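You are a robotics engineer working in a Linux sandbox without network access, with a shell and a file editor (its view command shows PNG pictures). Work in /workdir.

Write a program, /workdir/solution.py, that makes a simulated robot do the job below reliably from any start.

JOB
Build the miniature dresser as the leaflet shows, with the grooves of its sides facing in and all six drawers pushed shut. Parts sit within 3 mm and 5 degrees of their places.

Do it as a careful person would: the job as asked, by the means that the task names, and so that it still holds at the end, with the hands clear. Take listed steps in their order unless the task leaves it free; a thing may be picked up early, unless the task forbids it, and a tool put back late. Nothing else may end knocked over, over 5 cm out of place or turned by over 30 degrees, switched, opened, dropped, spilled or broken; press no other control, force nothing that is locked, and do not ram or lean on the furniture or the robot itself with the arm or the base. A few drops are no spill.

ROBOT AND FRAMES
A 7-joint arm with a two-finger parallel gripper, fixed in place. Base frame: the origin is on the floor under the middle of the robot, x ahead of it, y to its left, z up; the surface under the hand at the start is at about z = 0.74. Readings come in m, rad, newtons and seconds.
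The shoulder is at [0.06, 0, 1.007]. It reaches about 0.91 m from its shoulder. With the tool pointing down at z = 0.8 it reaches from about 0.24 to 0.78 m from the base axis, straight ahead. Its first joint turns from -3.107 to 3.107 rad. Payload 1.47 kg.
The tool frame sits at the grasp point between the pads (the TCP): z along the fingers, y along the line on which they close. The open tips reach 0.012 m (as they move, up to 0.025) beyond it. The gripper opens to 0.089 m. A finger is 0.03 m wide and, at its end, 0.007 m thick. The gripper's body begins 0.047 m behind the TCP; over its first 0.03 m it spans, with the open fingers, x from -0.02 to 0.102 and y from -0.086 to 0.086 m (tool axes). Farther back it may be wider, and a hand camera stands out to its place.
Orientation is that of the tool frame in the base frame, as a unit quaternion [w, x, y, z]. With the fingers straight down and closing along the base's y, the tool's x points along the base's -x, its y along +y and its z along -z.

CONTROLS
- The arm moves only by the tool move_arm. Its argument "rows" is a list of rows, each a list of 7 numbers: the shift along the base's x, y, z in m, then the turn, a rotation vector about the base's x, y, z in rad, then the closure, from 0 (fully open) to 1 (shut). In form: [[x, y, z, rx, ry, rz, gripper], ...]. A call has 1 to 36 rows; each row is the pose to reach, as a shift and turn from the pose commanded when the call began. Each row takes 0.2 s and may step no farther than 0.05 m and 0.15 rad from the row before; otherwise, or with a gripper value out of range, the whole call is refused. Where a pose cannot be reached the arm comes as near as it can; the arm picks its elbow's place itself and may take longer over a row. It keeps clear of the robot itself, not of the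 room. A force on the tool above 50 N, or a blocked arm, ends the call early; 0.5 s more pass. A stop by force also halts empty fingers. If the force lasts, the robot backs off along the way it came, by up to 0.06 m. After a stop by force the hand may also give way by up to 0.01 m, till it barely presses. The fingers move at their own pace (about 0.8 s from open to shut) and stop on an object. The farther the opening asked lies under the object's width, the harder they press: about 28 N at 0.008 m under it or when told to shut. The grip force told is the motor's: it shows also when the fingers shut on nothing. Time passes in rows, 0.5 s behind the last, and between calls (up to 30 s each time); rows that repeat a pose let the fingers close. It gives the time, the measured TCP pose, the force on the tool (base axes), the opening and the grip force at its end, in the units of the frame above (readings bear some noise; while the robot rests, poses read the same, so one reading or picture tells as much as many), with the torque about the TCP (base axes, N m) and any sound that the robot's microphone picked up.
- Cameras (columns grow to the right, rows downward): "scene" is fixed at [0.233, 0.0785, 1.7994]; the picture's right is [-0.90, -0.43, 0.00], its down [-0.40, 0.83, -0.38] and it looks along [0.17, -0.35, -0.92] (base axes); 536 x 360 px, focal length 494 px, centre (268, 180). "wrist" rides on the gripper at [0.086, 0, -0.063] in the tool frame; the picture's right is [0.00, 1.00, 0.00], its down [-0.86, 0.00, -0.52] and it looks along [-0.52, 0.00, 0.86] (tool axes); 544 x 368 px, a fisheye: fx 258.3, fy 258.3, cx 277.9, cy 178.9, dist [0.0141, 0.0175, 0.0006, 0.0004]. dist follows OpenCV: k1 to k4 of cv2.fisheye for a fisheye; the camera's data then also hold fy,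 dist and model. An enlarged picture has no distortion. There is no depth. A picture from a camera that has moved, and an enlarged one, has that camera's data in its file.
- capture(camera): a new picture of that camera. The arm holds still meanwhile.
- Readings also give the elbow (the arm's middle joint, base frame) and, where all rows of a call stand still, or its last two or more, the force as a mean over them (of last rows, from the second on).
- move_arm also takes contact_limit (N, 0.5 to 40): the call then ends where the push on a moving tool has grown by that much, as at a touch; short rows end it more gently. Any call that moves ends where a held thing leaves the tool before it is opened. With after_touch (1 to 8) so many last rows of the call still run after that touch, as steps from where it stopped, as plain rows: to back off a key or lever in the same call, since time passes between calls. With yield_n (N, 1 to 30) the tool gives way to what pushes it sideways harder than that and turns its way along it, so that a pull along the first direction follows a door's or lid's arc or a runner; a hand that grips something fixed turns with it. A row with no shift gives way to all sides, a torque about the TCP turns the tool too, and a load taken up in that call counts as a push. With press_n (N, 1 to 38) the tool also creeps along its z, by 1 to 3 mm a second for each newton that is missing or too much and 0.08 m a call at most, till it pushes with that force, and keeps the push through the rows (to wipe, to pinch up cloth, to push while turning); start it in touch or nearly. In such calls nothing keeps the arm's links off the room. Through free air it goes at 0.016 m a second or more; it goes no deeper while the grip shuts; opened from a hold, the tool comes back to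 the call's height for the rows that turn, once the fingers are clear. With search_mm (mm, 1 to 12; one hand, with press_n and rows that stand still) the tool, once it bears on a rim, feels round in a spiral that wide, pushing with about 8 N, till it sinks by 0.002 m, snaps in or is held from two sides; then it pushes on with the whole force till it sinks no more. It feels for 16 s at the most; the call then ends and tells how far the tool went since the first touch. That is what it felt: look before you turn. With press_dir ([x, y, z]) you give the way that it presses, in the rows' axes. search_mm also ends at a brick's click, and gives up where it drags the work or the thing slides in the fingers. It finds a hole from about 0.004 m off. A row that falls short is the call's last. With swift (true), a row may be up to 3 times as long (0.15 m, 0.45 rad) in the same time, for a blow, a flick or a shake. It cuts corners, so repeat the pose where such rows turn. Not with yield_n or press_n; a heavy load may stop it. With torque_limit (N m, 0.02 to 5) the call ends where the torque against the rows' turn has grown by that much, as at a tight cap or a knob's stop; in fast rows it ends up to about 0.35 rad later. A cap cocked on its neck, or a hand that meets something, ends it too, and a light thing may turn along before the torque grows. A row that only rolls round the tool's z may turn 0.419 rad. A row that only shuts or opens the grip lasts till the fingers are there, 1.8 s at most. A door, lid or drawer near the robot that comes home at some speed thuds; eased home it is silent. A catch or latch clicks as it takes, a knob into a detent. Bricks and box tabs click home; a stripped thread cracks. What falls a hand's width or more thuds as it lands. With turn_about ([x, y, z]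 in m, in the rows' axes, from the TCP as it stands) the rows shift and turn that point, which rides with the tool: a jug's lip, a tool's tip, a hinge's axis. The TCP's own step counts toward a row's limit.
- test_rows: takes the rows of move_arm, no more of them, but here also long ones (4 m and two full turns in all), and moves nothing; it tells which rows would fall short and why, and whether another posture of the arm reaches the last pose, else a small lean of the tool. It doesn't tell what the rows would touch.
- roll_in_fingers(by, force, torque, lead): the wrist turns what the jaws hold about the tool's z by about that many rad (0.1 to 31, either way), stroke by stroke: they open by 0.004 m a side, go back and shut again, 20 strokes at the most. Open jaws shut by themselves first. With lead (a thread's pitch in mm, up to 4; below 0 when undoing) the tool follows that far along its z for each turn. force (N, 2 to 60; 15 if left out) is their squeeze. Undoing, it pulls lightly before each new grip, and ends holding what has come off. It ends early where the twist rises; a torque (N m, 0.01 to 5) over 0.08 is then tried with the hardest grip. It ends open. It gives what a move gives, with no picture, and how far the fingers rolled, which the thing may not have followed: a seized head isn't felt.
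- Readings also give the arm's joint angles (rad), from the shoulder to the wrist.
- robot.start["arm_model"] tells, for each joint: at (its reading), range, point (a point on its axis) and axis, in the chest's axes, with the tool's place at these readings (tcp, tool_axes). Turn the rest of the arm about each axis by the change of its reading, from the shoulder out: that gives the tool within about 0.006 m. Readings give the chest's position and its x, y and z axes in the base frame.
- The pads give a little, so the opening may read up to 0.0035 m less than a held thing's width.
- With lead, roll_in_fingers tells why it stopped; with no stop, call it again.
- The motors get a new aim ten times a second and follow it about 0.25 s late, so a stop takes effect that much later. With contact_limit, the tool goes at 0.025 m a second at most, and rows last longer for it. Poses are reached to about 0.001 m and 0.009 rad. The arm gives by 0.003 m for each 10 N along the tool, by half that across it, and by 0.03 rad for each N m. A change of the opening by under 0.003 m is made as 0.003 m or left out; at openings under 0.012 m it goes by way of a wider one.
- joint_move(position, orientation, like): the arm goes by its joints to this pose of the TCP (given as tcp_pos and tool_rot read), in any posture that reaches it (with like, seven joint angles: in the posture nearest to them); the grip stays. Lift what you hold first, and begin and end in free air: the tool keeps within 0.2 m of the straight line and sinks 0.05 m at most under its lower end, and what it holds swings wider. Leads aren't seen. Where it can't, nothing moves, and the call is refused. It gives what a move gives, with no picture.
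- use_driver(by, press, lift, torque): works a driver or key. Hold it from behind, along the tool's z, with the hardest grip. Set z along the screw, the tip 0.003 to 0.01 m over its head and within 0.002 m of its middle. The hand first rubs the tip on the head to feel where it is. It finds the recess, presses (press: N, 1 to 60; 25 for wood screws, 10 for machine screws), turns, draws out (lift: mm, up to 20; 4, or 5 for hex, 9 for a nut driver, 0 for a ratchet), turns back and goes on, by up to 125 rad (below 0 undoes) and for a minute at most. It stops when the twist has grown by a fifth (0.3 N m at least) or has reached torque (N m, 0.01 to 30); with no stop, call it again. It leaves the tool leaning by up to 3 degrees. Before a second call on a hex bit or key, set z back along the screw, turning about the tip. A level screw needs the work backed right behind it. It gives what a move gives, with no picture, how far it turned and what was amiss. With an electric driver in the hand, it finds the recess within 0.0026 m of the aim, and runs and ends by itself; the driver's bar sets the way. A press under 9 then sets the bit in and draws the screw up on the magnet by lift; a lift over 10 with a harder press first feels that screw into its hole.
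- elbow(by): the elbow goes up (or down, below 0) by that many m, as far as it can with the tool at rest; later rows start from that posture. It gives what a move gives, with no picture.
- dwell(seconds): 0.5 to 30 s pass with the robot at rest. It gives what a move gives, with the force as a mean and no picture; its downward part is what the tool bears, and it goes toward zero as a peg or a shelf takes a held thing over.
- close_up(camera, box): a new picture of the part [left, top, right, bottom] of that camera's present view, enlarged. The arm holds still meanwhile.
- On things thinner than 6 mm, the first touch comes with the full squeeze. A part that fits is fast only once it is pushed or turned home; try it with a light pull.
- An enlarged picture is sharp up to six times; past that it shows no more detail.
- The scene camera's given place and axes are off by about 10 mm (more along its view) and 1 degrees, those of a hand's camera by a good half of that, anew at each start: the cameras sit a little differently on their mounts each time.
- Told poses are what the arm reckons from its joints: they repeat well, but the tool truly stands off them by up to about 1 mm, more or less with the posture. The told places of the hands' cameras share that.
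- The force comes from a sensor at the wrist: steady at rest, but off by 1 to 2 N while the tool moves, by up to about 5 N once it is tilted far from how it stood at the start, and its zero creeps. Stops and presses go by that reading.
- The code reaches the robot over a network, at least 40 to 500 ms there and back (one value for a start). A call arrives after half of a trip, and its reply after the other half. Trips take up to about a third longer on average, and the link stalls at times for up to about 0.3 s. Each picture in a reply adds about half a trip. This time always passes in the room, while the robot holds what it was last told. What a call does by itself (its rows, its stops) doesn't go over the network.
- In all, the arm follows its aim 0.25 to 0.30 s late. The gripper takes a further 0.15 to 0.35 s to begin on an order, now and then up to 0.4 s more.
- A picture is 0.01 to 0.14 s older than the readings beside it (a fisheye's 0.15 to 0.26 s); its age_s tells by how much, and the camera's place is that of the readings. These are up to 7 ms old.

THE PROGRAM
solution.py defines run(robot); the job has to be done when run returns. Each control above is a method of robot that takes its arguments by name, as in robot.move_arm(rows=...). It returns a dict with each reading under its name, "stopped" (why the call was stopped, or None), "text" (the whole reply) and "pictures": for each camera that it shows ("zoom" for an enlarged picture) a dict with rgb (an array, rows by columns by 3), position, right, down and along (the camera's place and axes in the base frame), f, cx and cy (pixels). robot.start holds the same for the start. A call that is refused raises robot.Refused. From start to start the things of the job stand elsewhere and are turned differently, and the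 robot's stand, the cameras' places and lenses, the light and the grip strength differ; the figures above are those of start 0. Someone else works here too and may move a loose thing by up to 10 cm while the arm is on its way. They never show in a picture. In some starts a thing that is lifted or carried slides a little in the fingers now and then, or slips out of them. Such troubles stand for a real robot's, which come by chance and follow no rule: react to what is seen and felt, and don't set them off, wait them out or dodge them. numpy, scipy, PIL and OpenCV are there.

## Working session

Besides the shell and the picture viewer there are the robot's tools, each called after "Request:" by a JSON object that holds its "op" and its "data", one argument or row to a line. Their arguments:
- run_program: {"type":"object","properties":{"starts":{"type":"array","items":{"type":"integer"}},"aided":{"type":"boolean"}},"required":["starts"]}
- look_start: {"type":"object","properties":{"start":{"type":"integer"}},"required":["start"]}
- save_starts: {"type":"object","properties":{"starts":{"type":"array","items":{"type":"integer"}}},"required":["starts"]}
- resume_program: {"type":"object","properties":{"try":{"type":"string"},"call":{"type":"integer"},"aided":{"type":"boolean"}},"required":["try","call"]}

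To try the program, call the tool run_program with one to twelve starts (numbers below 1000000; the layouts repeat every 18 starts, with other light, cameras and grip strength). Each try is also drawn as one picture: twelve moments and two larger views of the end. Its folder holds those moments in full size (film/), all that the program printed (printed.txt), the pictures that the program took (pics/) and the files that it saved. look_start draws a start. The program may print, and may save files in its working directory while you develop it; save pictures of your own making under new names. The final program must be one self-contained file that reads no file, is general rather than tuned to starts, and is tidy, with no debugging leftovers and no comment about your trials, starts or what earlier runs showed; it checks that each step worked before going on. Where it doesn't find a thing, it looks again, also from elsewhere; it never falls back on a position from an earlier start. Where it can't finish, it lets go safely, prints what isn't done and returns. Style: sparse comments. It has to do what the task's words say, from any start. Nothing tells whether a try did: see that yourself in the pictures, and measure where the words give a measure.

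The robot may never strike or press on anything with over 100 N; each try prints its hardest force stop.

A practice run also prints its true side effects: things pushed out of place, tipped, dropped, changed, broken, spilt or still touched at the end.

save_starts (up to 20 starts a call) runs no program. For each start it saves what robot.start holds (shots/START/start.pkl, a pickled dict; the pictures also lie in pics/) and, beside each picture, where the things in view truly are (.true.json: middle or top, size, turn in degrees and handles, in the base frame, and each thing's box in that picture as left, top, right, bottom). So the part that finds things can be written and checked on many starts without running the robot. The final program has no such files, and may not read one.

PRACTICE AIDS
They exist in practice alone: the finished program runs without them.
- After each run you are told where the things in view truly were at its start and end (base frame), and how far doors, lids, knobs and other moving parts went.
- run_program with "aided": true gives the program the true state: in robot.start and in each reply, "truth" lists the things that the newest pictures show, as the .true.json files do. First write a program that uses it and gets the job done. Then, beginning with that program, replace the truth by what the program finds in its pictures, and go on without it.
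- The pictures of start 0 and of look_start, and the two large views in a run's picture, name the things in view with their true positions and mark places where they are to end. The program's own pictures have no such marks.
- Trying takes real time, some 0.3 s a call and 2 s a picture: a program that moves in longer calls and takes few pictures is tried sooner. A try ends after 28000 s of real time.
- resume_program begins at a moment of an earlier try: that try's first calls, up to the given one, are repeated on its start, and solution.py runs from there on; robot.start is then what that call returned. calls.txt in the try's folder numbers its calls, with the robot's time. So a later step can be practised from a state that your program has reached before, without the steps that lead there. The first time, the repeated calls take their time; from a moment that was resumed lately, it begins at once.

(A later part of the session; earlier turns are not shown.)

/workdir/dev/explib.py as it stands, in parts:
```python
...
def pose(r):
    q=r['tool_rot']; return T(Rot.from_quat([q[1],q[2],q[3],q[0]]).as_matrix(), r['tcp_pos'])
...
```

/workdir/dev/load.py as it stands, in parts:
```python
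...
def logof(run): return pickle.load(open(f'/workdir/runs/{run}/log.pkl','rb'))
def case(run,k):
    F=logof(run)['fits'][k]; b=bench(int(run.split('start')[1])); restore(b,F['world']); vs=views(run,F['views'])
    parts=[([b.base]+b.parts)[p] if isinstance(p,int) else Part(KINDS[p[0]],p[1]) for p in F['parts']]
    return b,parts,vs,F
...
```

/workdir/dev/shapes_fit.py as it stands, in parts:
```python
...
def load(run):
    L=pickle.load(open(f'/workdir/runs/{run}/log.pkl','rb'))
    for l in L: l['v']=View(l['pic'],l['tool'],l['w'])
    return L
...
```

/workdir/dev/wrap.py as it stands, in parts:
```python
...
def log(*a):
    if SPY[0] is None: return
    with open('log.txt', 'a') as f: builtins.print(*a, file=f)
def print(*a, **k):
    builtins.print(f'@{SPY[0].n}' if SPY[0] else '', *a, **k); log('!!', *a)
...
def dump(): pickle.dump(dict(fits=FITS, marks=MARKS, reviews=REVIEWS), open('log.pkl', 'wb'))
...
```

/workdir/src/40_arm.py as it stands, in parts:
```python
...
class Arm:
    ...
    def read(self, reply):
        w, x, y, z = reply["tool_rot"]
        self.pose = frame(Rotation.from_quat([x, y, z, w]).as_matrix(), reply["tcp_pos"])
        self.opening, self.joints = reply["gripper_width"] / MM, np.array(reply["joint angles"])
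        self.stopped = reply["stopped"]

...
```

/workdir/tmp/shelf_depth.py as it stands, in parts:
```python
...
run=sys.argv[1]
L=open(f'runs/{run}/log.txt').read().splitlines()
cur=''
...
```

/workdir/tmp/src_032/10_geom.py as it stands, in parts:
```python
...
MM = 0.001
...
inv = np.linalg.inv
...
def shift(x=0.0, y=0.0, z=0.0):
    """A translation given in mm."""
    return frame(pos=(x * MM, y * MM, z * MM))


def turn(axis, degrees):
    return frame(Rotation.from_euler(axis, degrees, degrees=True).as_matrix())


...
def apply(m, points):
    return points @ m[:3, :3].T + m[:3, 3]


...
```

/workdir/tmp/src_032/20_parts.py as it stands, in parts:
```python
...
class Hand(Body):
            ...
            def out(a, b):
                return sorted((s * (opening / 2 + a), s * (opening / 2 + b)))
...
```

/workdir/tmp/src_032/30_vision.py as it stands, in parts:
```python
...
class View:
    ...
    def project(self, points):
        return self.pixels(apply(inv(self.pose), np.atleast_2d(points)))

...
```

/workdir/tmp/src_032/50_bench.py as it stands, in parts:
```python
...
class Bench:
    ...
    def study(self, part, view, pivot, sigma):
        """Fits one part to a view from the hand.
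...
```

View /workdir/tmp/m.png

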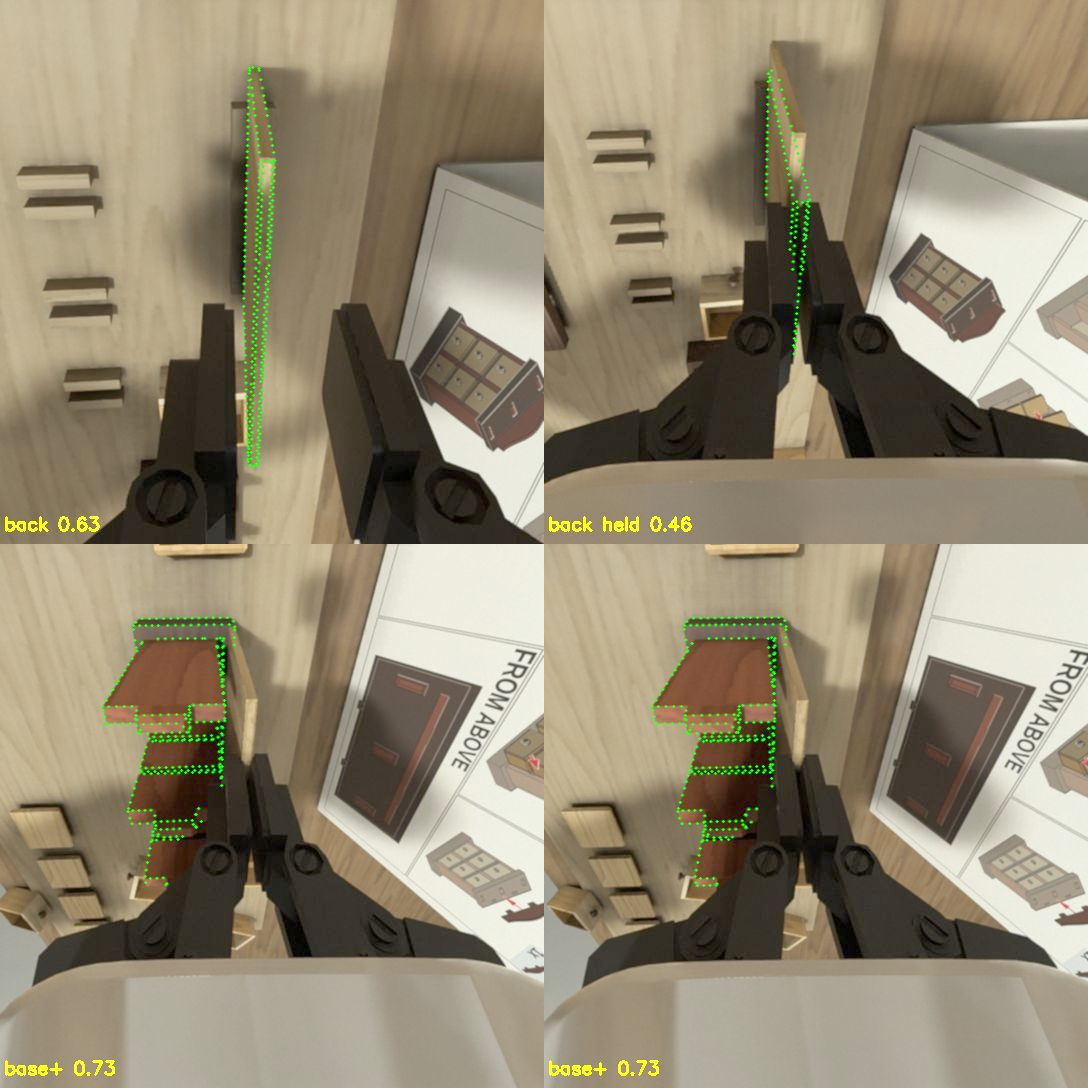

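```bash
cd /workdir && echo "--- 96"; awk '/== back mark/{f=1} f' runs/032_start96/log.txt | head -44 | cut -c1-150; echo "--- 98"; awk '/== back mark/{f=1} /== top/{f=0} f' runs/032_start98/log.txt | grep -v "^  \[\|judge\|^  fit\|OFF\|identify" | cut -c1-330 | head -40
```

```text
--- 96
== back mark 180 t=338
  take back[-270.   35.   31.][ -0.  -5. 180.] cost 0.56 room 9 g [-31.   0. 102.] [ 0.  0. -1.] [ 1.3   0.82 -0.    1.01 -0.03  1.26  2.09]
  route slack 1.22 z 160
  [181] move_arm rows=22 lim=None t=344.2 p=[286.3 636.1 931.5] F=[ 0.3 -0.5  0. ] w=56.3 q=[ 1.36  0.76 -0.21  1.07  0.13  1.29  1.44] 
  [182] move_arm rows=4 lim=None t=345.7 p=[252.7 661.2 928.9] F=[ 0.3 -0.9  0.2] w=56.3 q=[ 1.44  0.84 -0.28  0.96  0.19  1.32  2.  ] 
  [183] move_arm rows=1 lim=None t=346.6 p=[251.7 661.7 911.1] F=[ 0.2 -0.3  0.6] w=56.3 q=[ 1.45  0.84 -0.28  1.01  0.19  1.27  1.99] 
   OFF [-0.5   0.49  1.12] 0.23721347908457813
  [184] move_arm rows=1 lim=None t=348.0 p=[252.1 660.6 910.5] F=[-0.2 -0.3  0.4] w=22.4 q=[ 1.45  0.84 -0.28  1.01  0.19  1.27  1.99] 
  fit 52 @186 back: d=[ 0.   -1.06 -0.  ][1.61 0.   0.  ] sup=0.70 bal=0.55 ev=63 n=268
  fit 53 @186 back: d=[ 0.05  0.   -0.07][-0.   0.1  0. ] sup=0.70 bal=0.57 ev=63 n=271
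  [187] move_arm rows=12 lim=6.0 t=353.0 p=[252.9 661.2 850.5] F=[-0.1 -0.5  0.5] w=22.4 q=[ 1.46  0.85 -0.27  1.17  0.19  1.07  1.99] 
  [188] move_arm rows=1 lim=None t=354.3 p=[253.  661.3 850.6] F=[-0.1 -0.2  0.5] w=4.0 q=[ 1.46  0.85 -0.27  1.17  0.19  1.07  1.99] 
  [189] move_arm rows=5 lim=None t=356.0 p=[253.7 661.7 876.1] F=[ 0.1  0.  -0.1] w=4.0 q=[ 1.46  0.83 -0.27  1.13  0.18  1.13  1.99] 
   OFF [0.83 0.21 1.26] 0.16590652965932132
  fit 54 @191 back held: d=[ 0.   -0.23  0.  ][-0.39  0.   -0.17] sup=0.47 bal=0.40 ev=24 n=206
  fit 55 @191 back held: d=[ 0.03 -0.   -0.47][ 0.   -0.17  0.  ] sup=0.46 bal=0.41 ev=23 n=216
  fit 56 @191 back held: d=[ 0.   -0.23  0.  ][-0.39  0.   -0.17] sup=0.47 bal=0.40 ev=24 n=206
  fit 57 @191 back held: d=[ 0.11 -0.   -0.62][ 0.   -0.11  0.  ] sup=0.46 bal=0.41 ev=23 n=219
  route slack 1.22 z 230
  [192] move_arm rows=26 lim=None t=364.0 p=[ 381.3  543.5 1000.4] F=[-0.4  0.4  0.2] w=4.0 q=[ 0.98  0.57  0.09  1.16 -0.05  1.4  -0.78] 
  [193] move_arm rows=4 lim=None t=365.4 p=[399.7 514.2 999. ] F=[-0.4 -0.2 -0.1] w=4.0 q=[ 0.87  0.53  0.17  1.23 -0.08  1.4  -1.33] 
  [194] move_arm rows=4 lim=None t=367.1 p=[400.2 514.1 885.6] F=[-0.1  0.1  0.2] w=4.0 q=[ 0.88  0.58  0.14  1.48 -0.08  1.1  -1.33] 
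  fit 58 @196 back held: d=[-0.   -0.01 -0.  ][ 0.23  0.   -0.57] sup=0.52 bal=0.32 ev=24 n=135
  fit 59 @196 back held: d=[ 0.24 -0.    1.43][-0.    0.43  0.  ] sup=0.53 bal=0.45 ev=25 n=137
  fit 60 @196 back held: d=[-0.   -0.01 -0.  ][ 0.23  0.   -0.57] sup=0.52 bal=0.32 ev=24 n=135
  fit 61 @196 back held: d=[ 0.67 -0.    1.98][0.   0.07 0.  ] sup=0.55 bal=0.47 ev=26 n=134
  fit 62 @196 base+: d=[ 0.17  0.09 -0.07][ 0.02 -0.03  0.03] sup=0.77 bal=0.75 ev=83 n=301
  gauge True 24.5 26.2
  [197] move_arm rows=4 lim=6.0 t=370.3 p=[399.1 513.5 885.6] F=[-0.7 -0.3  1.2] w=4.0 q=[ 0.88  0.57  0.14  1.5  -0.09  1.08 -1.32] STOP stopped in r
  fit 63 @199 back held: d=[-0.   -0.31 -0.  ][ 0.31  0.   -0.08] sup=0.50 bal=0.31 ev=23 n=135
  fit 64 @199 back held: d=[ 0.32 -0.    2.98][0.   0.72 0.  ] sup=0.56 bal=0.44 ev=29 n=132
  fit 65 @199 back held: d=[-0.   -0.31 -0.  ][ 0.31  0.   -0.08] sup=0.50 bal=0.31 ev=23 n=135
  fit 66 @199 back held: d=[-0.9  -0.    2.25][ 0.    1.82 -0.  ] sup=0.56 bal=0.49 ev=29 n=138
  fit 67 @199 base+: d=[ 0.07  0.11 -0.1 ][ 0.03 -0.04  0.05] sup=0.76 bal=0.73 ev=81 n=309
  gauge True 24.2 24.8
  [200] move_arm rows=4 lim=6.0 t=373.3 p=[399.9 513.5 885.8] F=[-0.8 -0.7  1.3] w=4.0 q=[ 0.89  0.57  0.14  1.5  -0.09  1.08 -1.31] STOP stopped in r
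  fit 68 @202 back held: d=[-0.   -0.02 -0.  ][0.36 0.   0.05] sup=0.48 bal=0.31 ev=22 n=135
  fit 69 @202 back held: d=[ 0.45 -0.    2.74][0.   0.79 0.  ] sup=0.53 bal=0.42 ev=27 n=136
  fit 70 @202 back held: d=[-0.   -0.02 -0.  ][0.36 0.   0.05] sup=0.48 bal=0.31 ev=22 n=135
  fit 71 @202 back held: d=[1.08 0.   0.3 ][0.  2.3 0. ] sup=0.54 bal=0.47 ev=27 n=140
  fit 72 @202 base+: d=[-0.2   0.16 -0.09][ 0.02 -0.04  0.01] sup=0.78 bal=0.74 ev=82 n=305
  gauge True 23.9 24.8
  [203] move_arm rows=4 lim=6.0 t=376.4 p=[399.9 514.3 885.4] F=[-0.4 -0.1  0.3] w=4.0 q=[ 0.88  0.56  0.14  1.51 -0.1   1.07 -1.32] STOP stopped in r
  fit 73 @205 back held: d=[ 0.   -0.36  0.  ][ 0.32  0.   -0.14] sup=0.51 bal=0.33 ev=26 n=135
--- 98
== back mark 236 t=458
!! make room back
!! back: no back can be brought to its place
  route slack 1.22 z 192
  FOUND 15 drawer[124. -71.  -7.][   0.   -0. -161.] drawer[264. -37.  -8.][ 0. -0. 96.] rail[-335. -139.   -5.][  -0.   -0. -180.] drawer[-130.   61.   -7.][  -1.    0. -176.] drawer[254.  71.  -7.][0. 0. 6.] drawer[360. -39.  -7.][ 1. -0. 36.] drawer[420.  60.  -7.][  9.  -5. -92.] top[-175. -157.   -6.][ 0. -0. -0.] shelf[ 21
  route slack 1.23 z 192
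  route slack 1.25 z 192
  route slack 1.25 z 192
  route slack 1.25 z 191
  route slack 1.22 z 192
  route slack 1.22 z 192
  route slack 1.25 z 192
  route slack 1.25 z 192
   planned [ 0.91 -0.29 -0.08  2.54  0.51  0.45 -0.89]
  route slack 1.25 z 192
   planned [ 1.28 -0.16 -0.01  2.46  0.06  0.3  -0.09]
  route slack 1.25 z 192
  route slack 1.25 z 192
  FOUND 16 drawer[125. -71.  -7.][  -0.   -0. -161.] drawer[265. -38.  -7.][ 0.  0. 96.] rail[-335. -139.   -6.][   0.    1. -180.] drawer[-130.   61.   -7.][  -0.    0. -176.] drawer[255.  71.  -6.][0. 0. 6.] drawer[360. -39.  -7.][ 0.  0. 37.] drawer[418.  60.  -7.][  2.  -1. -93.] top[-175. -157.   -7.][ 0. -0.  0.] shelf[ 21
  route slack 1.22 z 192
== back mark 284 t=548
  take back[-270.   33.   30.][   1.    7. -180.] cost 1.67 room 9 g [-34.   0. 101.] [ 0.21 -0.   -0.98] [1.18 0.88 0.03 0.95 0.14 1.16 1.93]
  route slack 1.23 z 273
  route slack 0.00 z 0
!! back: there is no free way
  set down [-269.62   36.52  -20.67]
  route slack 1.23 z 160
  route slack 1.22 z 192
  FOUND 16 drawer[125. -71.  -7.][  -0.   -0. -161.] drawer[265. -38.  -7.][ 0.  0. 96.] rail[-335. -139.   -5.][   0.   -1. -180.] drawer[-130.   60.   -7.][   0.   -0. -176.] drawer[255.  71.  -6.][0. 0. 6.] drawer[360. -39.  -7.][ 0.  0. 37.] drawer[418.  60.  -7.][  2.  -1. -93.] top[-175. -157.   -7.][ 0. -0.  0.] shelf[ 21
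  route slack 1.22 z 192
== back mark 314 t=600
  take back[-270.   31.   31.][ -0.  -9. 180.] cost 1.08 room 9 g [-31.   0. 102.] [ 0.  0. -1.] [ 1.28  1.05 -0.01  0.62 -0.04  1.38  2.07]
  route slack 1.23 z 272
  route slack 1.09 z 230
  gauge True 28.2 28.9
  gauge True 14.8 15.4
  gauge True 11.1 11.1
!! back out back 4
  gauge True 15.7 16.9
  gauge True -3.1 -0.8
```

```bash
cd /workdir && awk '/== back mark/{f=1} /== top/{f=0} f' runs/032_start96/log.txt | grep  "gauge\|^!!\|^==\|take" | cut -c1-60 | tr '\n' ';' | sed 's/  gauge True//g' | cut -c1-1200; python3 - <<'EOF'
import cv2,numpy as np,glob
fs=['runs/032_start96/fit_%03d_0.jpg'%k for k in (53,57,61,71)]
ims=[cv2.imread(f) for f in fs]
ims=[(255*(i/255)**0.7).astype(np.uint8) for i in ims]
cv2.imwrite('tmp/m.png',np.vstack([np.hstack(ims[:2]),np.hstack(ims[2:])]))
EOF
```

```text
== back mark 180 t=338;  take back[-270.   35.   31.][ -0.  -5. 180.] cost 0.56 roo; 24.5 26.2; 24.2 24.8; 23.9 24.8; 24.8 24.9; 26.6 28.7;!! back out back 4; 26.7 29.1; 25.2 25.8; 23.9 24.6; 27.1 27.2; 23.7 24.3;!! back out back 4; 26.0 26.3; 23.8 24.8; 27.0 28.5; 23.4 23.8; 27.5 28.5;!! back out back 4; 23.3 23.8; 26.3 28.8; 27.2 28.6; 23.7 24.2; 22.9 27.6;!! back out back 4; 23.4 24.3; 23.4 23.9; 27.2 29.2; 26.2 27.6; 23.4 24.1;!! back out back 4; 23.4 24.2; 23.5 24.0; 26.4 27.4; 23.5 24.1; 23.3 24.3;!! back out back 4; 23.2 24.0; 26.9 27.7; 23.3 23.9; 23.3 23.7; 25.9 28.2;!! back out back 4; 21.7 26.9; 25.1 31.4; 23.6 26.4; 25.6 25.7; 23.0 23.8;!! back out back 4;!! back out back 18;!! back: it doesn't go in;== back mark 349 t=553;  take back[-266.   33.   31.][ -0.  -9. 180.] cost 0.43 roo; 26.7 27.2; 14.4 14.9; -0.7 -0.4;== back mark 371 t=589;
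```

View /workdir/tmp/m.png

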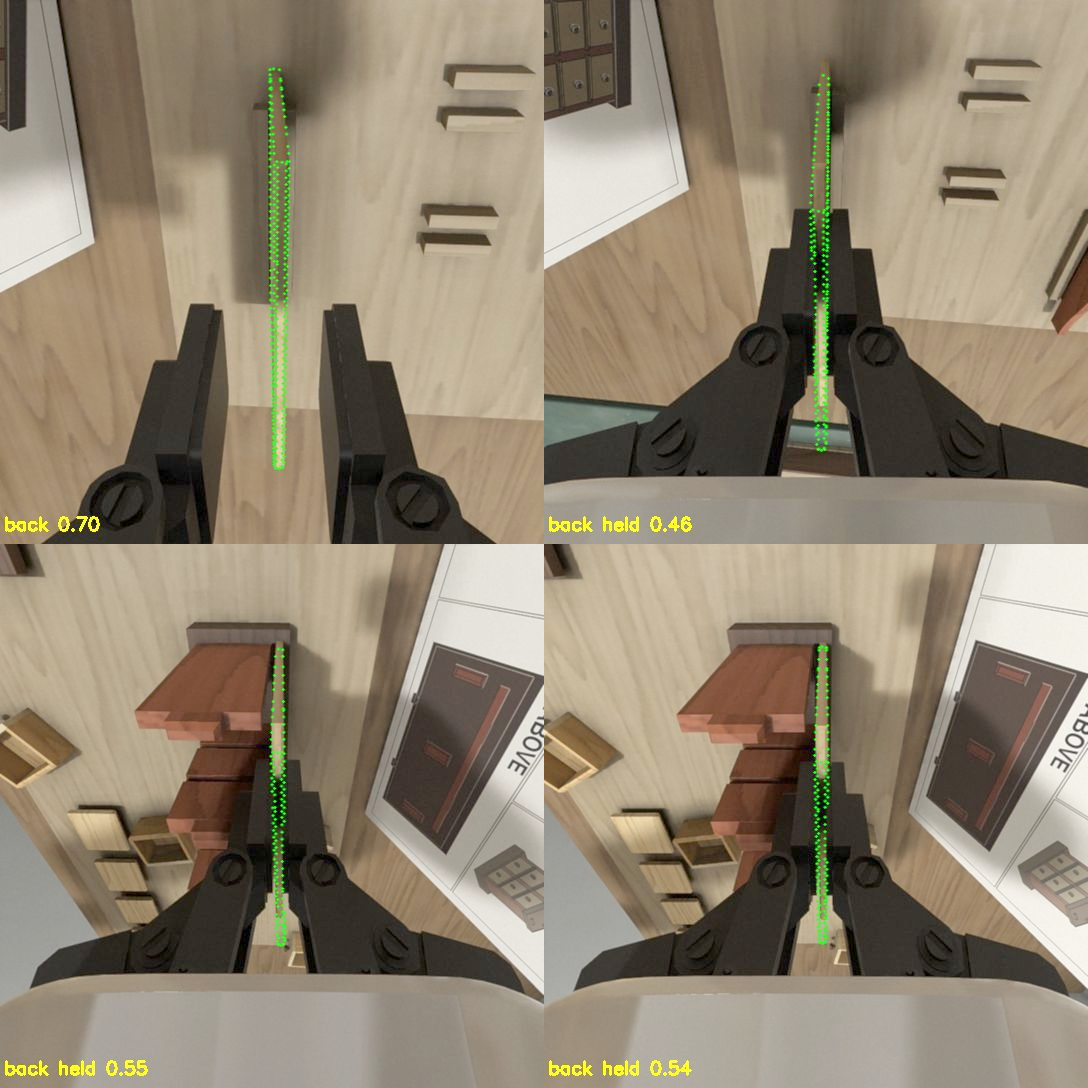

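```bash
cd /workdir && cat > tmp/t.py <<'EOF'
from dev.load import *
import os,re
def scan(run):
    L=logof(run); log=open(f'runs/{run}/log.txt').read()
    ks=[(int(k),int(c),n) for k,c,n in re.findall(r'fit (\d+) @(\d+) (back|rail) held',log)]
    seen=set(); out=[]
    for k,c,n in ks:
        if c in seen or sum(o[0]==n for o in out)>=4: continue
        seen.add(c)
        b,parts,vs,F=case(run,k); p=parts[0]; v=vs[0]; was=p.pose; row=[]
        pads=F['pivot']
        for dz in (0,4,8,12,16,20,24):
            p.pose=shift(z=-dz)@was
            f=b.study(p,v,pads,(1,1,2,1,0.8,1))
            x=f.d/f.sigma; miss=f.place-(f.rate@(x-f.at))[:,None]; vote=(f.strength*np.exp(-0.5*(miss/0.8)**2)).max(axis=1)
            g=f.group==1
            row.append((((was@inv(f.pose))[:3,3]*0+(apply(was,p.kind.shape.middle)-apply(f.pose,p.kind.shape.middle)))[2]/MM, f.support, f.balance, (vote*f.weight)[g].sum()))
        out.append((n,c,np.array(row)))
    return out
res={}
for run in sys.argv[1:]:
    try: res[run]=scan(run)
    except Exception as e: print(run,repr(e)); continue
    pickle.dump(res[run],open(f'tmp/slide_{run}.pkl','wb'))
    for n,c,r in res[run]:
        if n=='back':
            j=r[:,2].argmax(); i=r[:,3].argmax()
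            print(run[-2:],n,c,f'at0 z={r[0,0]:.1f} s={r[0,1]:.2f} b={r[0,2]:.2f} e={r[0,3]:.1f} | bal z={r[j,0]:.1f} s={r[j,1]:.2f} b={r[j,2]:.2f} | y z={r[i,0]:.1f} e={r[i,3]:.1f}')
EOF
time python3 -m tmp.t 032_start90 032_start96 032_start91 032_start92 032_start97 032_start98
```

```text
 90 back 198 at0 z=0.0 s=0.45 b=0.33 e=0.6 | bal z=0.0 s=0.45 b=0.33 | y z=0.0 e=0.6
 90 back 202 at0 z=0.3 s=0.40 b=0.33 e=0.8 | bal z=0.3 s=0.40 b=0.33 | y z=0.3 e=0.8
 90 back 205 at0 z=0.1 s=0.40 b=0.34 e=1.0 | bal z=0.1 s=0.40 b=0.34 | y z=0.1 e=1.0
 90 back 208 at0 z=0.1 s=0.40 b=0.34 e=1.1 | bal z=0.1 s=0.40 b=0.34 | y z=0.1 e=1.1
 96 back 191 at0 z=-0.5 s=0.46 b=0.41 e=1.2 | bal z=16.2 s=0.57 b=0.44 | y z=-0.5 e=1.2
 96 back 196 at0 z=1.7 s=0.53 b=0.45 e=1.2 | bal z=14.2 s=0.62 b=0.51 | y z=14.2 e=1.2
 96 back 199 at0 z=3.4 s=0.56 b=0.44 e=0.7 | bal z=14.7 s=0.65 b=0.50 | y z=4.6 e=1.3
 96 back 202 at0 z=3.2 s=0.53 b=0.42 e=0.8 | bal z=16.1 s=0.60 b=0.48 | y z=4.3 e=0.8
 91 back 225 at0 z=-0.3 s=0.59 b=0.52 e=1.7 | bal z=-0.3 s=0.59 b=0.52 | y z=-0.3 e=1.7
 91 back 231 at0 z=-1.3 s=0.59 b=0.52 e=1.8 | bal z=-1.3 s=0.59 b=0.52 | y z=-1.3 e=1.8
 91 back 234 at0 z=-0.8 s=0.63 b=0.51 e=1.4 | bal z=-0.8 s=0.63 b=0.51 | y z=-0.8 e=1.4
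 91 back 238 at0 z=-0.0 s=0.65 b=0.44 e=0.4 | bal z=3.1 s=0.62 b=0.45 | y z=3.1 e=0.6
 92 back 196 at0 z=0.6 s=0.58 b=0.56 e=2.5 | bal z=0.6 s=0.58 b=0.56 | y z=0.6 e=2.5
 92 back 200 at0 z=0.6 s=0.59 b=0.51 e=1.8 | bal z=0.6 s=0.59 b=0.51 | y z=0.6 e=1.8
 92 back 203 at0 z=0.7 s=0.60 b=0.51 e=1.7 | bal z=0.7 s=0.60 b=0.51 | y z=0.7 e=1.7
 92 back 207 at0 z=0.8 s=0.64 b=0.54 e=1.4 | bal z=0.8 s=0.64 b=0.54 | y z=0.8 e=1.4
 97 back 217 at0 z=0.8 s=0.55 b=0.53 e=2.0 | bal z=0.8 s=0.55 b=0.53 | y z=0.8 e=2.0
 97 back 221 at0 z=0.1 s=0.59 b=0.43 e=0.7 | bal z=12.1 s=0.54 b=0.46 | y z=12.1 e=1.1
 97 back 224 at0 z=1.5 s=0.63 b=0.56 e=1.8 | bal z=1.5 s=0.63 b=0.56 | y z=1.5 e=1.8
 97 back 227 at0 z=1.2 s=0.61 b=0.50 e=1.2 | bal z=1.2 s=0.61 b=0.50 | y z=1.2 e=1.2
 98 back 293 at0 z=0.1 s=0.79 b=0.58 e=0.9 | bal z=0.1 s=0.79 b=0.58 | y z=0.1 e=0.9
 98 back 295 at0 z=0.1 s=0.77 b=0.57 e=1.0 | bal z=0.1 s=0.77 b=0.57 | y z=0.1 e=1.0
 98 back 298 at0 z=-0.0 s=0.78 b=0.57 e=0.9 | bal z=-0.0 s=0.78 b=0.57 | y z=-0.0 e=0.9
 98 back 323 at0 z=0.8 s=0.63 b=0.52 e=1.2 | bal z=0.8 s=0.63 b=0.52 | y z=0.8 e=1.2
real	0m27.794s
user	0m53.655s
sys	0m0.211s
```

```bash
cd /workdir && cat > tmp/t2.py <<'EOF'
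from dev.load import *
ims=[]
for run,k,dz in (('032_start90',56,19),('032_start90',60,19),('032_start96',54,13),('032_start96',58,13)):
    b,parts,vs,F=case(run,k); p=parts[0]; v=vs[0]; was=p.pose
    im=(255*(np.ascontiguousarray(v.rgb[...,::-1])/255)**0.7).astype(np.uint8)
    im=cv2.resize(im,None,fx=2,fy=2,interpolation=cv2.INTER_CUBIC)
    for d,c in ((0,(0,0,255)),(dz,(0,255,0))):
        for q in v.project(apply(shift(z=-d)@was,p.kind.shape.corners)):
            cv2.circle(im,tuple(np.int32((2*q+0.5)*16)),30,c,-1,cv2.LINE_AA,4)
    x=int(2*v.project(p.centre)[0,0]); ims.append(im[40:1000,x-130:x+150])
cv2.imwrite('tmp/m.png',np.hstack(ims))
EOF
python3 -m tmp.t2
```

```text
(no output)
```

View /workdir/tmp/m.png

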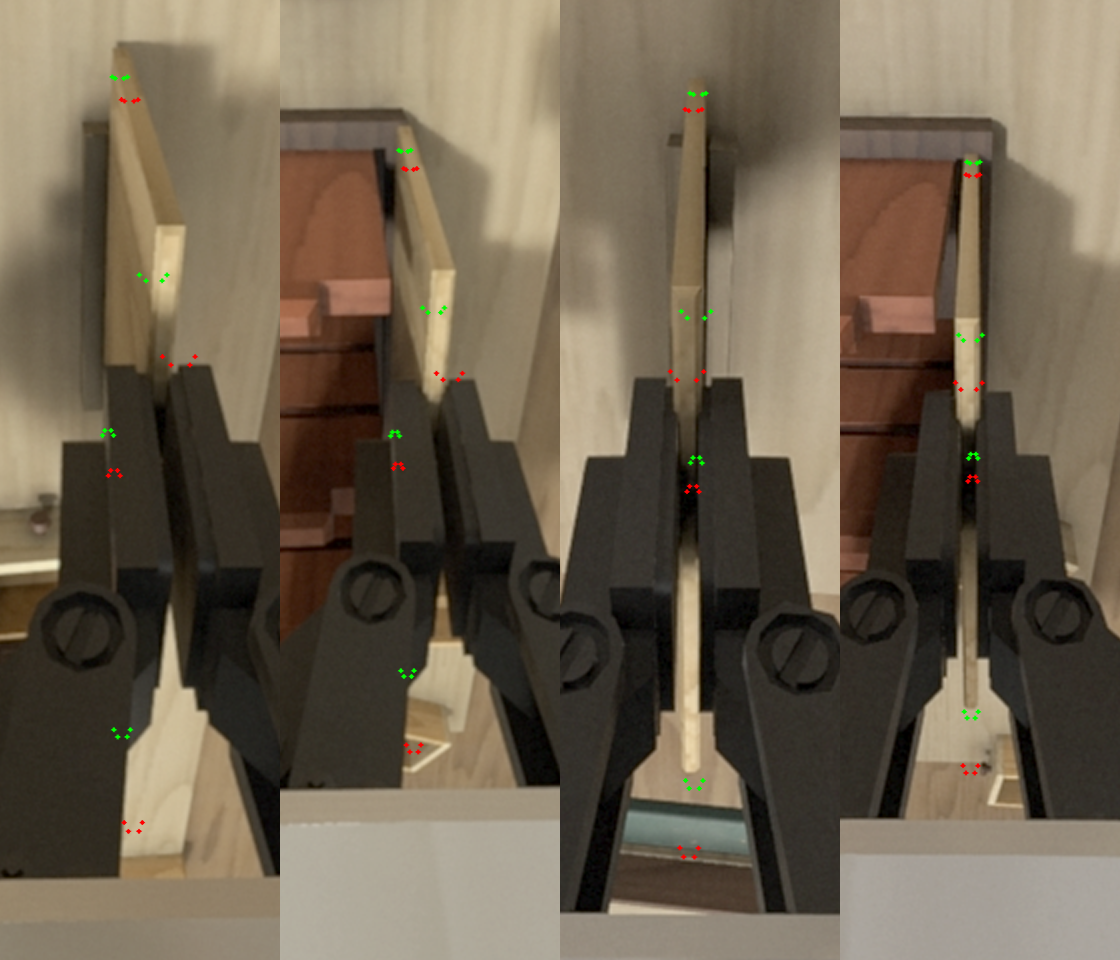

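```bash
cd /workdir && cat > tmp/t2.py <<'EOF'
from dev.load import *
for run,k,obs in (('032_start90',56,(45,227,None)),('032_start90',60,(128,271,None)),('032_start96',54,(80,288,771)),('032_start96',58,(154,318,707))):
    b,parts,vs,F=case(run,k); p=parts[0]; v=vs[0]; was=p.pose; pads=F['pivot']
    c=apply(was,np.array([(x,0,z) for x in (-65,65) for z in (0,102)])*MM)
    loc=apply(inv(pads),c); near=loc[:,0]>0; top=loc[:,2]<0.03
    pts=np.array([c[near&~top][0],c[near&top][0],c[~near&top][0]])
    def f(d):
        m=pads@shift(d[0],0,d[1])@turn('y',d[2])@inv(pads)
        y=2*v.project(apply(m,pts))[:,1]+0.5-40
        return [y[i]-o for i,o in enumerate(obs) if o]+[0.01*d[2]]
    r=least_squares(f,[0,0,0]); m=pads@shift(r.x[0],0,r.x[1])@turn('y',r.x[2])@inv(pads)
    print(run,k,'x,z,rot',r.x.round(1),'res',r.fun.round(1),'low corners drop',((c-apply(m,c))[~top,2]/MM).round(1))
    if obs[2] is None:
        for rot in (-8,-4,4,8):
            r=least_squares(lambda d:f([d[0],d[1],rot])[:2],[0,0]); m=pads@shift(r.x[0],0,r.x[1])@turn('y',rot)@inv(pads)
            print('    rot',rot,r.x.round(1),((c-apply(m,c))[~top,2]/MM).round(1))
EOF
python3 -m tmp.t2; grep -n "^\(19[4-9]\|200\) " runs/032_start90/calls.txt | cut -c1-260
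```

```text
 032_start90 56 x,z,rot [ 7.  22.1 -0. ] res [-0.  0. -0.] low corners drop [22. 22.]
     rot -8 [ 32.5 -33.3] [-29.3 -47.4]
     rot -4 [19.6 -5.4] [ -3.3 -12.3]
     rot 4 [-5.2 49.1] [46.4 55.4]
     rot 8 [-16.9  75.5] [69.7 87.7]
 032_start90 60 x,z,rot [ 5.2 25.   0. ] res [-0.  0.  0.] low corners drop [25. 25.]
     rot -8 [ 31.2 -31. ] [-27.1 -45.1]
     rot -4 [18.  -2.8] [-0.6 -9.7]
     rot 4 [-7.2 52.3] [49.7 58.7]
     rot 8 [-19.1  78.9] [73.3 91.3]
 032_start96 54 x,z,rot [ 2.5 16.  -0.4] res [-0.  0. -0. -0.] low corners drop [16.2 15.2]
 032_start96 58 x,z,rot [ 2.1 15.9 -0.7] res [-0.  0. -0. -0.] low corners drop [16.3 14.7]
194:194 382.1 s move_arm
195:195 383.6 s move_arm
196:196 385.3 s move_arm
197:197 386.5 s dwell
198:198 386.7 s close_up
199:199 389.9 s move_arm
200:200 391.1 s move_arm
```

```bash
cd /workdir && python3 - <<'EOF'
import re,glob,numpy as np
for f in sorted(glob.glob('runs/01[689]_*/log.txt')+glob.glob('runs/032_*/log.txt')):
    out={}
    for k,c,n,a,b,s in re.findall(r'fit (\d+) @(\d+) (\w+) held: d=\[([^\]]*)\]\[([^\]]*)\] sup=([\d.]+)',open(f).read()):
        d=np.array(a.split(),float); r=np.array(b.split(),float)
        if c not in out or float(s)>out[c][3]+0.03: out[c]=(n,d,r,float(s))
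    big=[f'{n}@{c} {d.round(1)} r{r[1]:.0f} s{s}' for c,(n,d,r,s) in out.items() if np.abs(d).max()>2.6 and n not in('back',)]
    drops=re.findall(r'!! (?:\w+ )*(\w+): [^\n]*(?:left the tool|seen in the fingers)',open(f).read())
    if big or drops: print(f[5:16],big,drops)
EOF
```

```text
016_start54 ['side@156 [ 0.8  0.3 15.6] r-2 s0.72', 'side@160 [-0.6  0.1  2.9] r0 s0.7'] []
018_start72 ['shelf@275 [-2.7 -0.  -0.7] r2 s0.8'] []
018_start75 ['shelf@381 [ 0.8 -0.3 11.6] r4 s0.67'] []
018_start84 [] ['shelf']
018_start87 [] ['drawer']
019_start74 ['divider@268 [ 0.  -0.5  3.4] r0 s0.75', 'top@318 [0.3 0.  4.6] r0 s0.78'] ['rail']
019_start76 ['side@164 [-0.4 -0.1  5.9] r-0 s0.78'] ['shelf', 'drawer']
019_start80 ['side@136 [-0.  -0.3  3.7] r1 s0.75'] []
019_start86 ['side@153 [-0.3 -0.   2.6] r1 s0.72', 'drawer@447 [0.1 0.9 8. ] r18 s0.72'] ['drawer']
032_start90 ['top@270 [-1.8 -0.6  2.8] r4 s0.84'] ['back']
032_start92 ['top@226 [0.2 0.1 3.4] r-0 s0.82'] ['drawer']
032_start94 ['shelf@316 [ 2.4 -0.4 13.6] r-3 s0.63'] []
032_start96 ['top@394 [ 0.1 -0.2  4.8] r-0 s0.78'] ['drawer', 'drawer', 'drawer']
032_start98 ['shelf@472 [ 7.2  0.4 10.6] r-3 s0.59'] []
```

```bash
cd /workdir && cat > tmp/t.py <<'EOF'
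from dev.load import *
import os,re
def scan(run,name,most=4):
    L=logof(run); log=open(f'runs/{run}/log.txt').read()
    ks=[(int(k),int(c)) for k,c in re.findall(rf'fit (\d+) @(\d+) {name} held',log)]
    seen=set(); out=[]
    for k,c in ks:
        if c in seen or len(out)>=most: continue
        seen.add(c)
        b,parts,vs,F=case(run,k); p=parts[0]; v=vs[0]; was=p.pose; row=[]
        pads=F['pivot']
        for dz in (0,7,14,21,28):
            p.pose=shift(z=-dz)@was
            f=b.study(p,v,pads,(1,1,2,1,0.8,1) if dz==0 else (4,1,3,1,0.5,1))
            if dz:
                p.pose=f.pose; f=b.study(p,v,pads,(1,1,1,1,0.5,1))
            x=f.d/f.sigma; miss=f.place-(f.rate@(x-f.at))[:,None]; vote=(f.strength*np.exp(-0.5*(miss/0.8)**2)).max(axis=1)
            g=f.group==1
            m=(inv(pads)@f.pose@inv(was)@pads)[:3,3]/MM
            row.append((m[0],m[2], f.support, f.balance, (vote*f.weight)[g].sum(), f.evidence))
        out.append((c,np.array(row)))
    return out
if __name__=='__main__':
  res={}
  for run in sorted(r for r in os.listdir('runs') if r[:3] in ('018','019','032')):
    try: res[run]=scan(run,'back')
    except Exception as e: print(run,repr(e)[:80]); continue
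  pickle.dump(res,open('tmp/slide.pkl','wb'))
EOF
time python3 -m tmp.t; cat > tmp/t3.py <<'EOF'
import pickle,numpy as np
res=pickle.load(open('tmp/slide.pkl','rb'))
for run,rows in res.items():
    s=''
    for c,r in rows:
        far=r[1:][r[1:,1]>6]
        if not len(far): s+=' | -'; continue
        j=(far[:,2]+far[:,3]).argmax(); f=far[j]
        s+=f' | {r[0,2]:.2f} {f[2]-r[0,2]:+.2f} {f[3]-r[0,3]:+.2f} ({f[0]:.0f},{f[1]:.0f})'
    print(run[-2:],s)
EOF
python3 -m tmp.t3
```

```text
72  | 0.67 -0.16 -0.21 (-4,13) | 0.68 -0.17 -0.17 (-4,12) | 0.67 -0.14 -0.23 (-0,14) | 0.65 -0.08 -0.15 (0,14)
75  | 0.75 -0.10 -0.13 (0,13) | 0.73 -0.16 -0.18 (4,14) | 0.75 -0.13 -0.13 (6,27) | 0.71 -0.09 -0.13 (6,27)
78  | 0.59 -0.05 -0.10 (-2,7) | 0.65 -0.10 -0.10 (-2,9) | 0.69 -0.13 -0.21 (1,9) | 0.67 -0.09 -0.13 (1,9)
81  | 0.57 -0.03 -0.09 (-2,6) | 0.63 -0.13 -0.15 (-2,14) | 0.67 -0.15 -0.20 (0,14) | 0.66 -0.19 -0.17 (-0,20)
84  | 0.71 -0.13 -0.14 (1,8) | 0.69 -0.10 -0.12 (-3,10) | 0.71 -0.10 -0.19 (1,8) | 0.69 -0.03 -0.06 (1,8)
87  | 0.58 -0.10 -0.05 (1,9) | 0.61 -0.05 -0.09 (-2,7) | 0.59 -0.11 -0.10 (-3,11) | 0.60 -0.12 -0.11 (1,9)
73  | 0.54 -0.07 -0.03 (-2,7) | 0.55 -0.09 -0.09 (-2,8) | 0.52 -0.03 -0.11 (0,7) | 0.50 -0.05 -0.08 (0,7)
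74  | 0.67 -0.13 -0.22 (-1,14) | 0.66 -0.12 -0.16 (0,14) | 0.67 -0.16 -0.20 (-0,14) | 0.67 -0.21 -0.24 (3,29)
76  | 0.61 -0.15 -0.12 (0,14) | 0.69 -0.06 -0.07 (-2,7) | 0.67 -0.10 -0.21 (0,7) | 0.67 -0.11 -0.09 (1,8)
77  | 0.55 -0.05 -0.10 (-3,7) | 0.71 -0.17 -0.15 (0,14) | 0.70 -0.10 -0.18 (1,9) | 0.63 -0.11 -0.10 (2,10)
79  | 0.57 -0.12 -0.13 (-0,21) | 0.53 -0.03 -0.17 (-0,28) | 0.57 -0.10 -0.11 (-2,6) | 0.54 -0.04 -0.08 (-3,6)
80  | 0.58 -0.14 -0.15 (0,13) | 0.72 -0.10 -0.00 (-1,6) | 0.73 -0.07 -0.13 (3,8) | 0.73 -0.05 -0.03 (3,8)
82  | 0.66 -0.06 -0.10 (-3,9) | 0.64 -0.10 -0.13 (-3,15) | 0.65 -0.10 -0.13 (-1,13) | 0.58 -0.13 -0.14 (-0,14)
83  | 0.53 -0.08 -0.12 (0,7) | 0.60 -0.11 -0.07 (-3,14) | 0.65 -0.27 -0.26 (-0,28) | 0.53 -0.03 +0.03 (-4,9)
85  | 0.68 -0.10 -0.07 (-2,6) | 0.70 -0.09 -0.13 (-2,6) | 0.69 -0.14 -0.16 (-1,13) | 0.71 -0.06 -0.14 (0,7)
86  | 0.63 -0.19 -0.19 (1,8) | 0.56 -0.10 -0.07 (1,14) | 0.60 -0.05 -0.10 (1,9) | 0.61 -0.06 -0.09 (1,9)
88  | 0.63 -0.09 -0.10 (0,11) | 0.67 -0.05 -0.08 (-2,7) | 0.69 -0.12 -0.17 (2,9) | 0.64 -0.08 -0.09 (2,9)
89  | 0.48 -0.04 -0.14 (-4,27) | 0.58 -0.09 -0.13 (-2,6) | 0.58 -0.09 -0.10 (1,8) | 0.57 -0.09 -0.13 (0,7)
90  | 0.45 +0.03 -0.01 (-2,13) | 0.40 +0.09 +0.03 (-3,13) | 0.40 +0.06 +0.03 (3,29) | 0.40 +0.09 +0.00 (-3,13)
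91  | 0.59 -0.18 -0.20 (-1,14) | 0.59 -0.05 -0.05 (-3,6) | 0.63 -0.08 -0.13 (0,8) | 0.65 -0.07 -0.04 (1,8)
92  | 0.58 -0.07 -0.11 (-3,8) | 0.59 -0.04 -0.06 (-2,6) | 0.60 -0.03 -0.06 (1,15) | 0.64 -0.04 -0.12 (0,21)
93  | 0.68 -0.10 -0.15 (-1,7) | 0.73 -0.15 -0.16 (4,15) | 0.77 -0.21 -0.23 (3,8) | 0.79 -0.07 -0.14 (2,8)
94  | 0.61 -0.07 -0.10 (-2,6) | 0.63 -0.06 -0.11 (-3,7) | 0.62 -0.11 -0.07 (2,17) | 0.61 -0.19 -0.18 (1,16)
95 
96  | 0.46 +0.15 +0.08 (2,15) | 0.53 +0.08 +0.09 (4,14) | 0.56 +0.06 +0.13 (3,15) | 0.53 +0.08 +0.15 (3,15)
97  | 0.55 -0.06 -0.09 (-2,7) | 0.59 -0.06 +0.02 (1,12) | 0.63 -0.14 -0.24 (0,13) | 0.61 -0.10 -0.07 (-2,13)
98  | 0.79 -0.18 -0.21 (3,14) | 0.77 -0.17 -0.20 (2,14) | 0.78 -0.18 -0.22 (2,14) | 0.63 -0.09 -0.12 (-2,6)
real	1m24.118s
user	2m45.182s
sys	0m0.370s
```

```bash
cd /workdir && python3 - <<'EOF'
from tmp.sub import sub
sub('tmp/t.py',"            p.pose=shift(z=-dz)@was\n","            n=pads[:3,1]; down=n*n[2]-[0,0,1]; p.pose=shift(*(down*dz))@was\n")
EOF
time python3 -m tmp.t; python3 -m tmp.t3 | awk '{m=-1; for(i=1;i<=NF;i++) if($i=="|" && $(i+2)+0>m) m=$(i+2)+0; if (m>-0.04) print}'; python3 - <<'EOF'
import pickle,numpy as np
np.set_printoptions(precision=2,suppress=True)
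res=pickle.load(open('/workdir/tmp/slide.pkl','rb'))
for run in ('032_start90','032_start96'):
    for c,r in res[run][:2]: print(run,c); print(r)
EOF
```

```text
81  | 0.57 -0.03 -0.09 (-2,6) | 0.63 -0.14 -0.08 (0,20) | 0.67 -0.19 -0.25 (2,8) | 0.66 -0.24 -0.22 (-0,20)
84  | 0.71 -0.13 -0.14 (1,8) | 0.69 -0.10 -0.12 (-3,10) | 0.71 -0.10 -0.19 (1,8) | 0.69 -0.03 -0.06 (1,8)
79  | 0.57 -0.06 -0.09 (-2,7) | 0.53 -0.03 -0.17 (-0,28) | 0.57 -0.10 -0.11 (-2,6) | 0.54 -0.10 -0.15 (-0,7)
83  | 0.53 -0.04 -0.10 (-3,8) | 0.60 -0.11 -0.08 (-3,14) | 0.65 -0.24 -0.22 (-1,15) | 0.53 -0.03 +0.03 (-3,9)
90  | 0.45 +0.15 +0.03 (7,23) | 0.40 +0.09 +0.03 (-3,13) | 0.40 +0.04 +0.02 (3,29) | 0.40 +0.08 +0.01 (-2,13)
92  | 0.58 -0.07 -0.11 (-3,8) | 0.59 -0.09 -0.10 (-4,13) | 0.60 -0.03 -0.06 (1,15) | 0.64 -0.04 -0.13 (0,21)
96  | 0.46 +0.16 +0.14 (4,15) | 0.53 +0.08 +0.09 (4,14) | 0.56 +0.06 +0.13 (3,15) | 0.53 +0.08 +0.15 (3,15)
032_start90 198
[[-0.02 -0.05  0.45  0.33  0.59 12.06]
 [ 2.05  7.79  0.42  0.28  0.51 10.47]
 [-1.99 13.45  0.51  0.35  0.56 15.43]
 [ 6.7  22.58  0.6   0.37  0.22 22.69]
 [ 2.5  27.96  0.55  0.39  0.83 19.62]]
032_start90 202
[[ 0.2   0.08  0.4   0.33  0.81  6.69]
 [-0.92  6.84  0.42  0.31  0.59  8.47]
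 [-2.92 13.17  0.49  0.36  0.64 11.27]
 [ 6.74 22.59  0.47  0.37  0.56  6.38]
 [ 3.54 28.66  0.44  0.35  0.57  4.76]]
032_start96 191
[[ 0.04 -0.47  0.46  0.41  1.22 22.96]
 [ 0.36  7.1   0.51  0.42  0.99 30.02]
 [ 3.69 14.97  0.61  0.55  1.88 39.91]
 [ 0.55 20.18  0.58  0.41  0.67 35.33]
 [-0.2  27.95  0.54  0.43  0.91 30.56]]
032_start96 196
[[ 0.24  1.43  0.53  0.45  1.16 24.66]
 [-0.72  6.96  0.55  0.39  0.51 26.29]
 [ 3.83 13.78  0.62  0.54  1.54 30.24]
 [ 0.13 19.81  0.55  0.43  0.59 22.94]
 [-0.53 27.27  0.51  0.39  0.36 17.94]]
real	1m24.892s
user	2m47.055s
sys	0m0.282s
```

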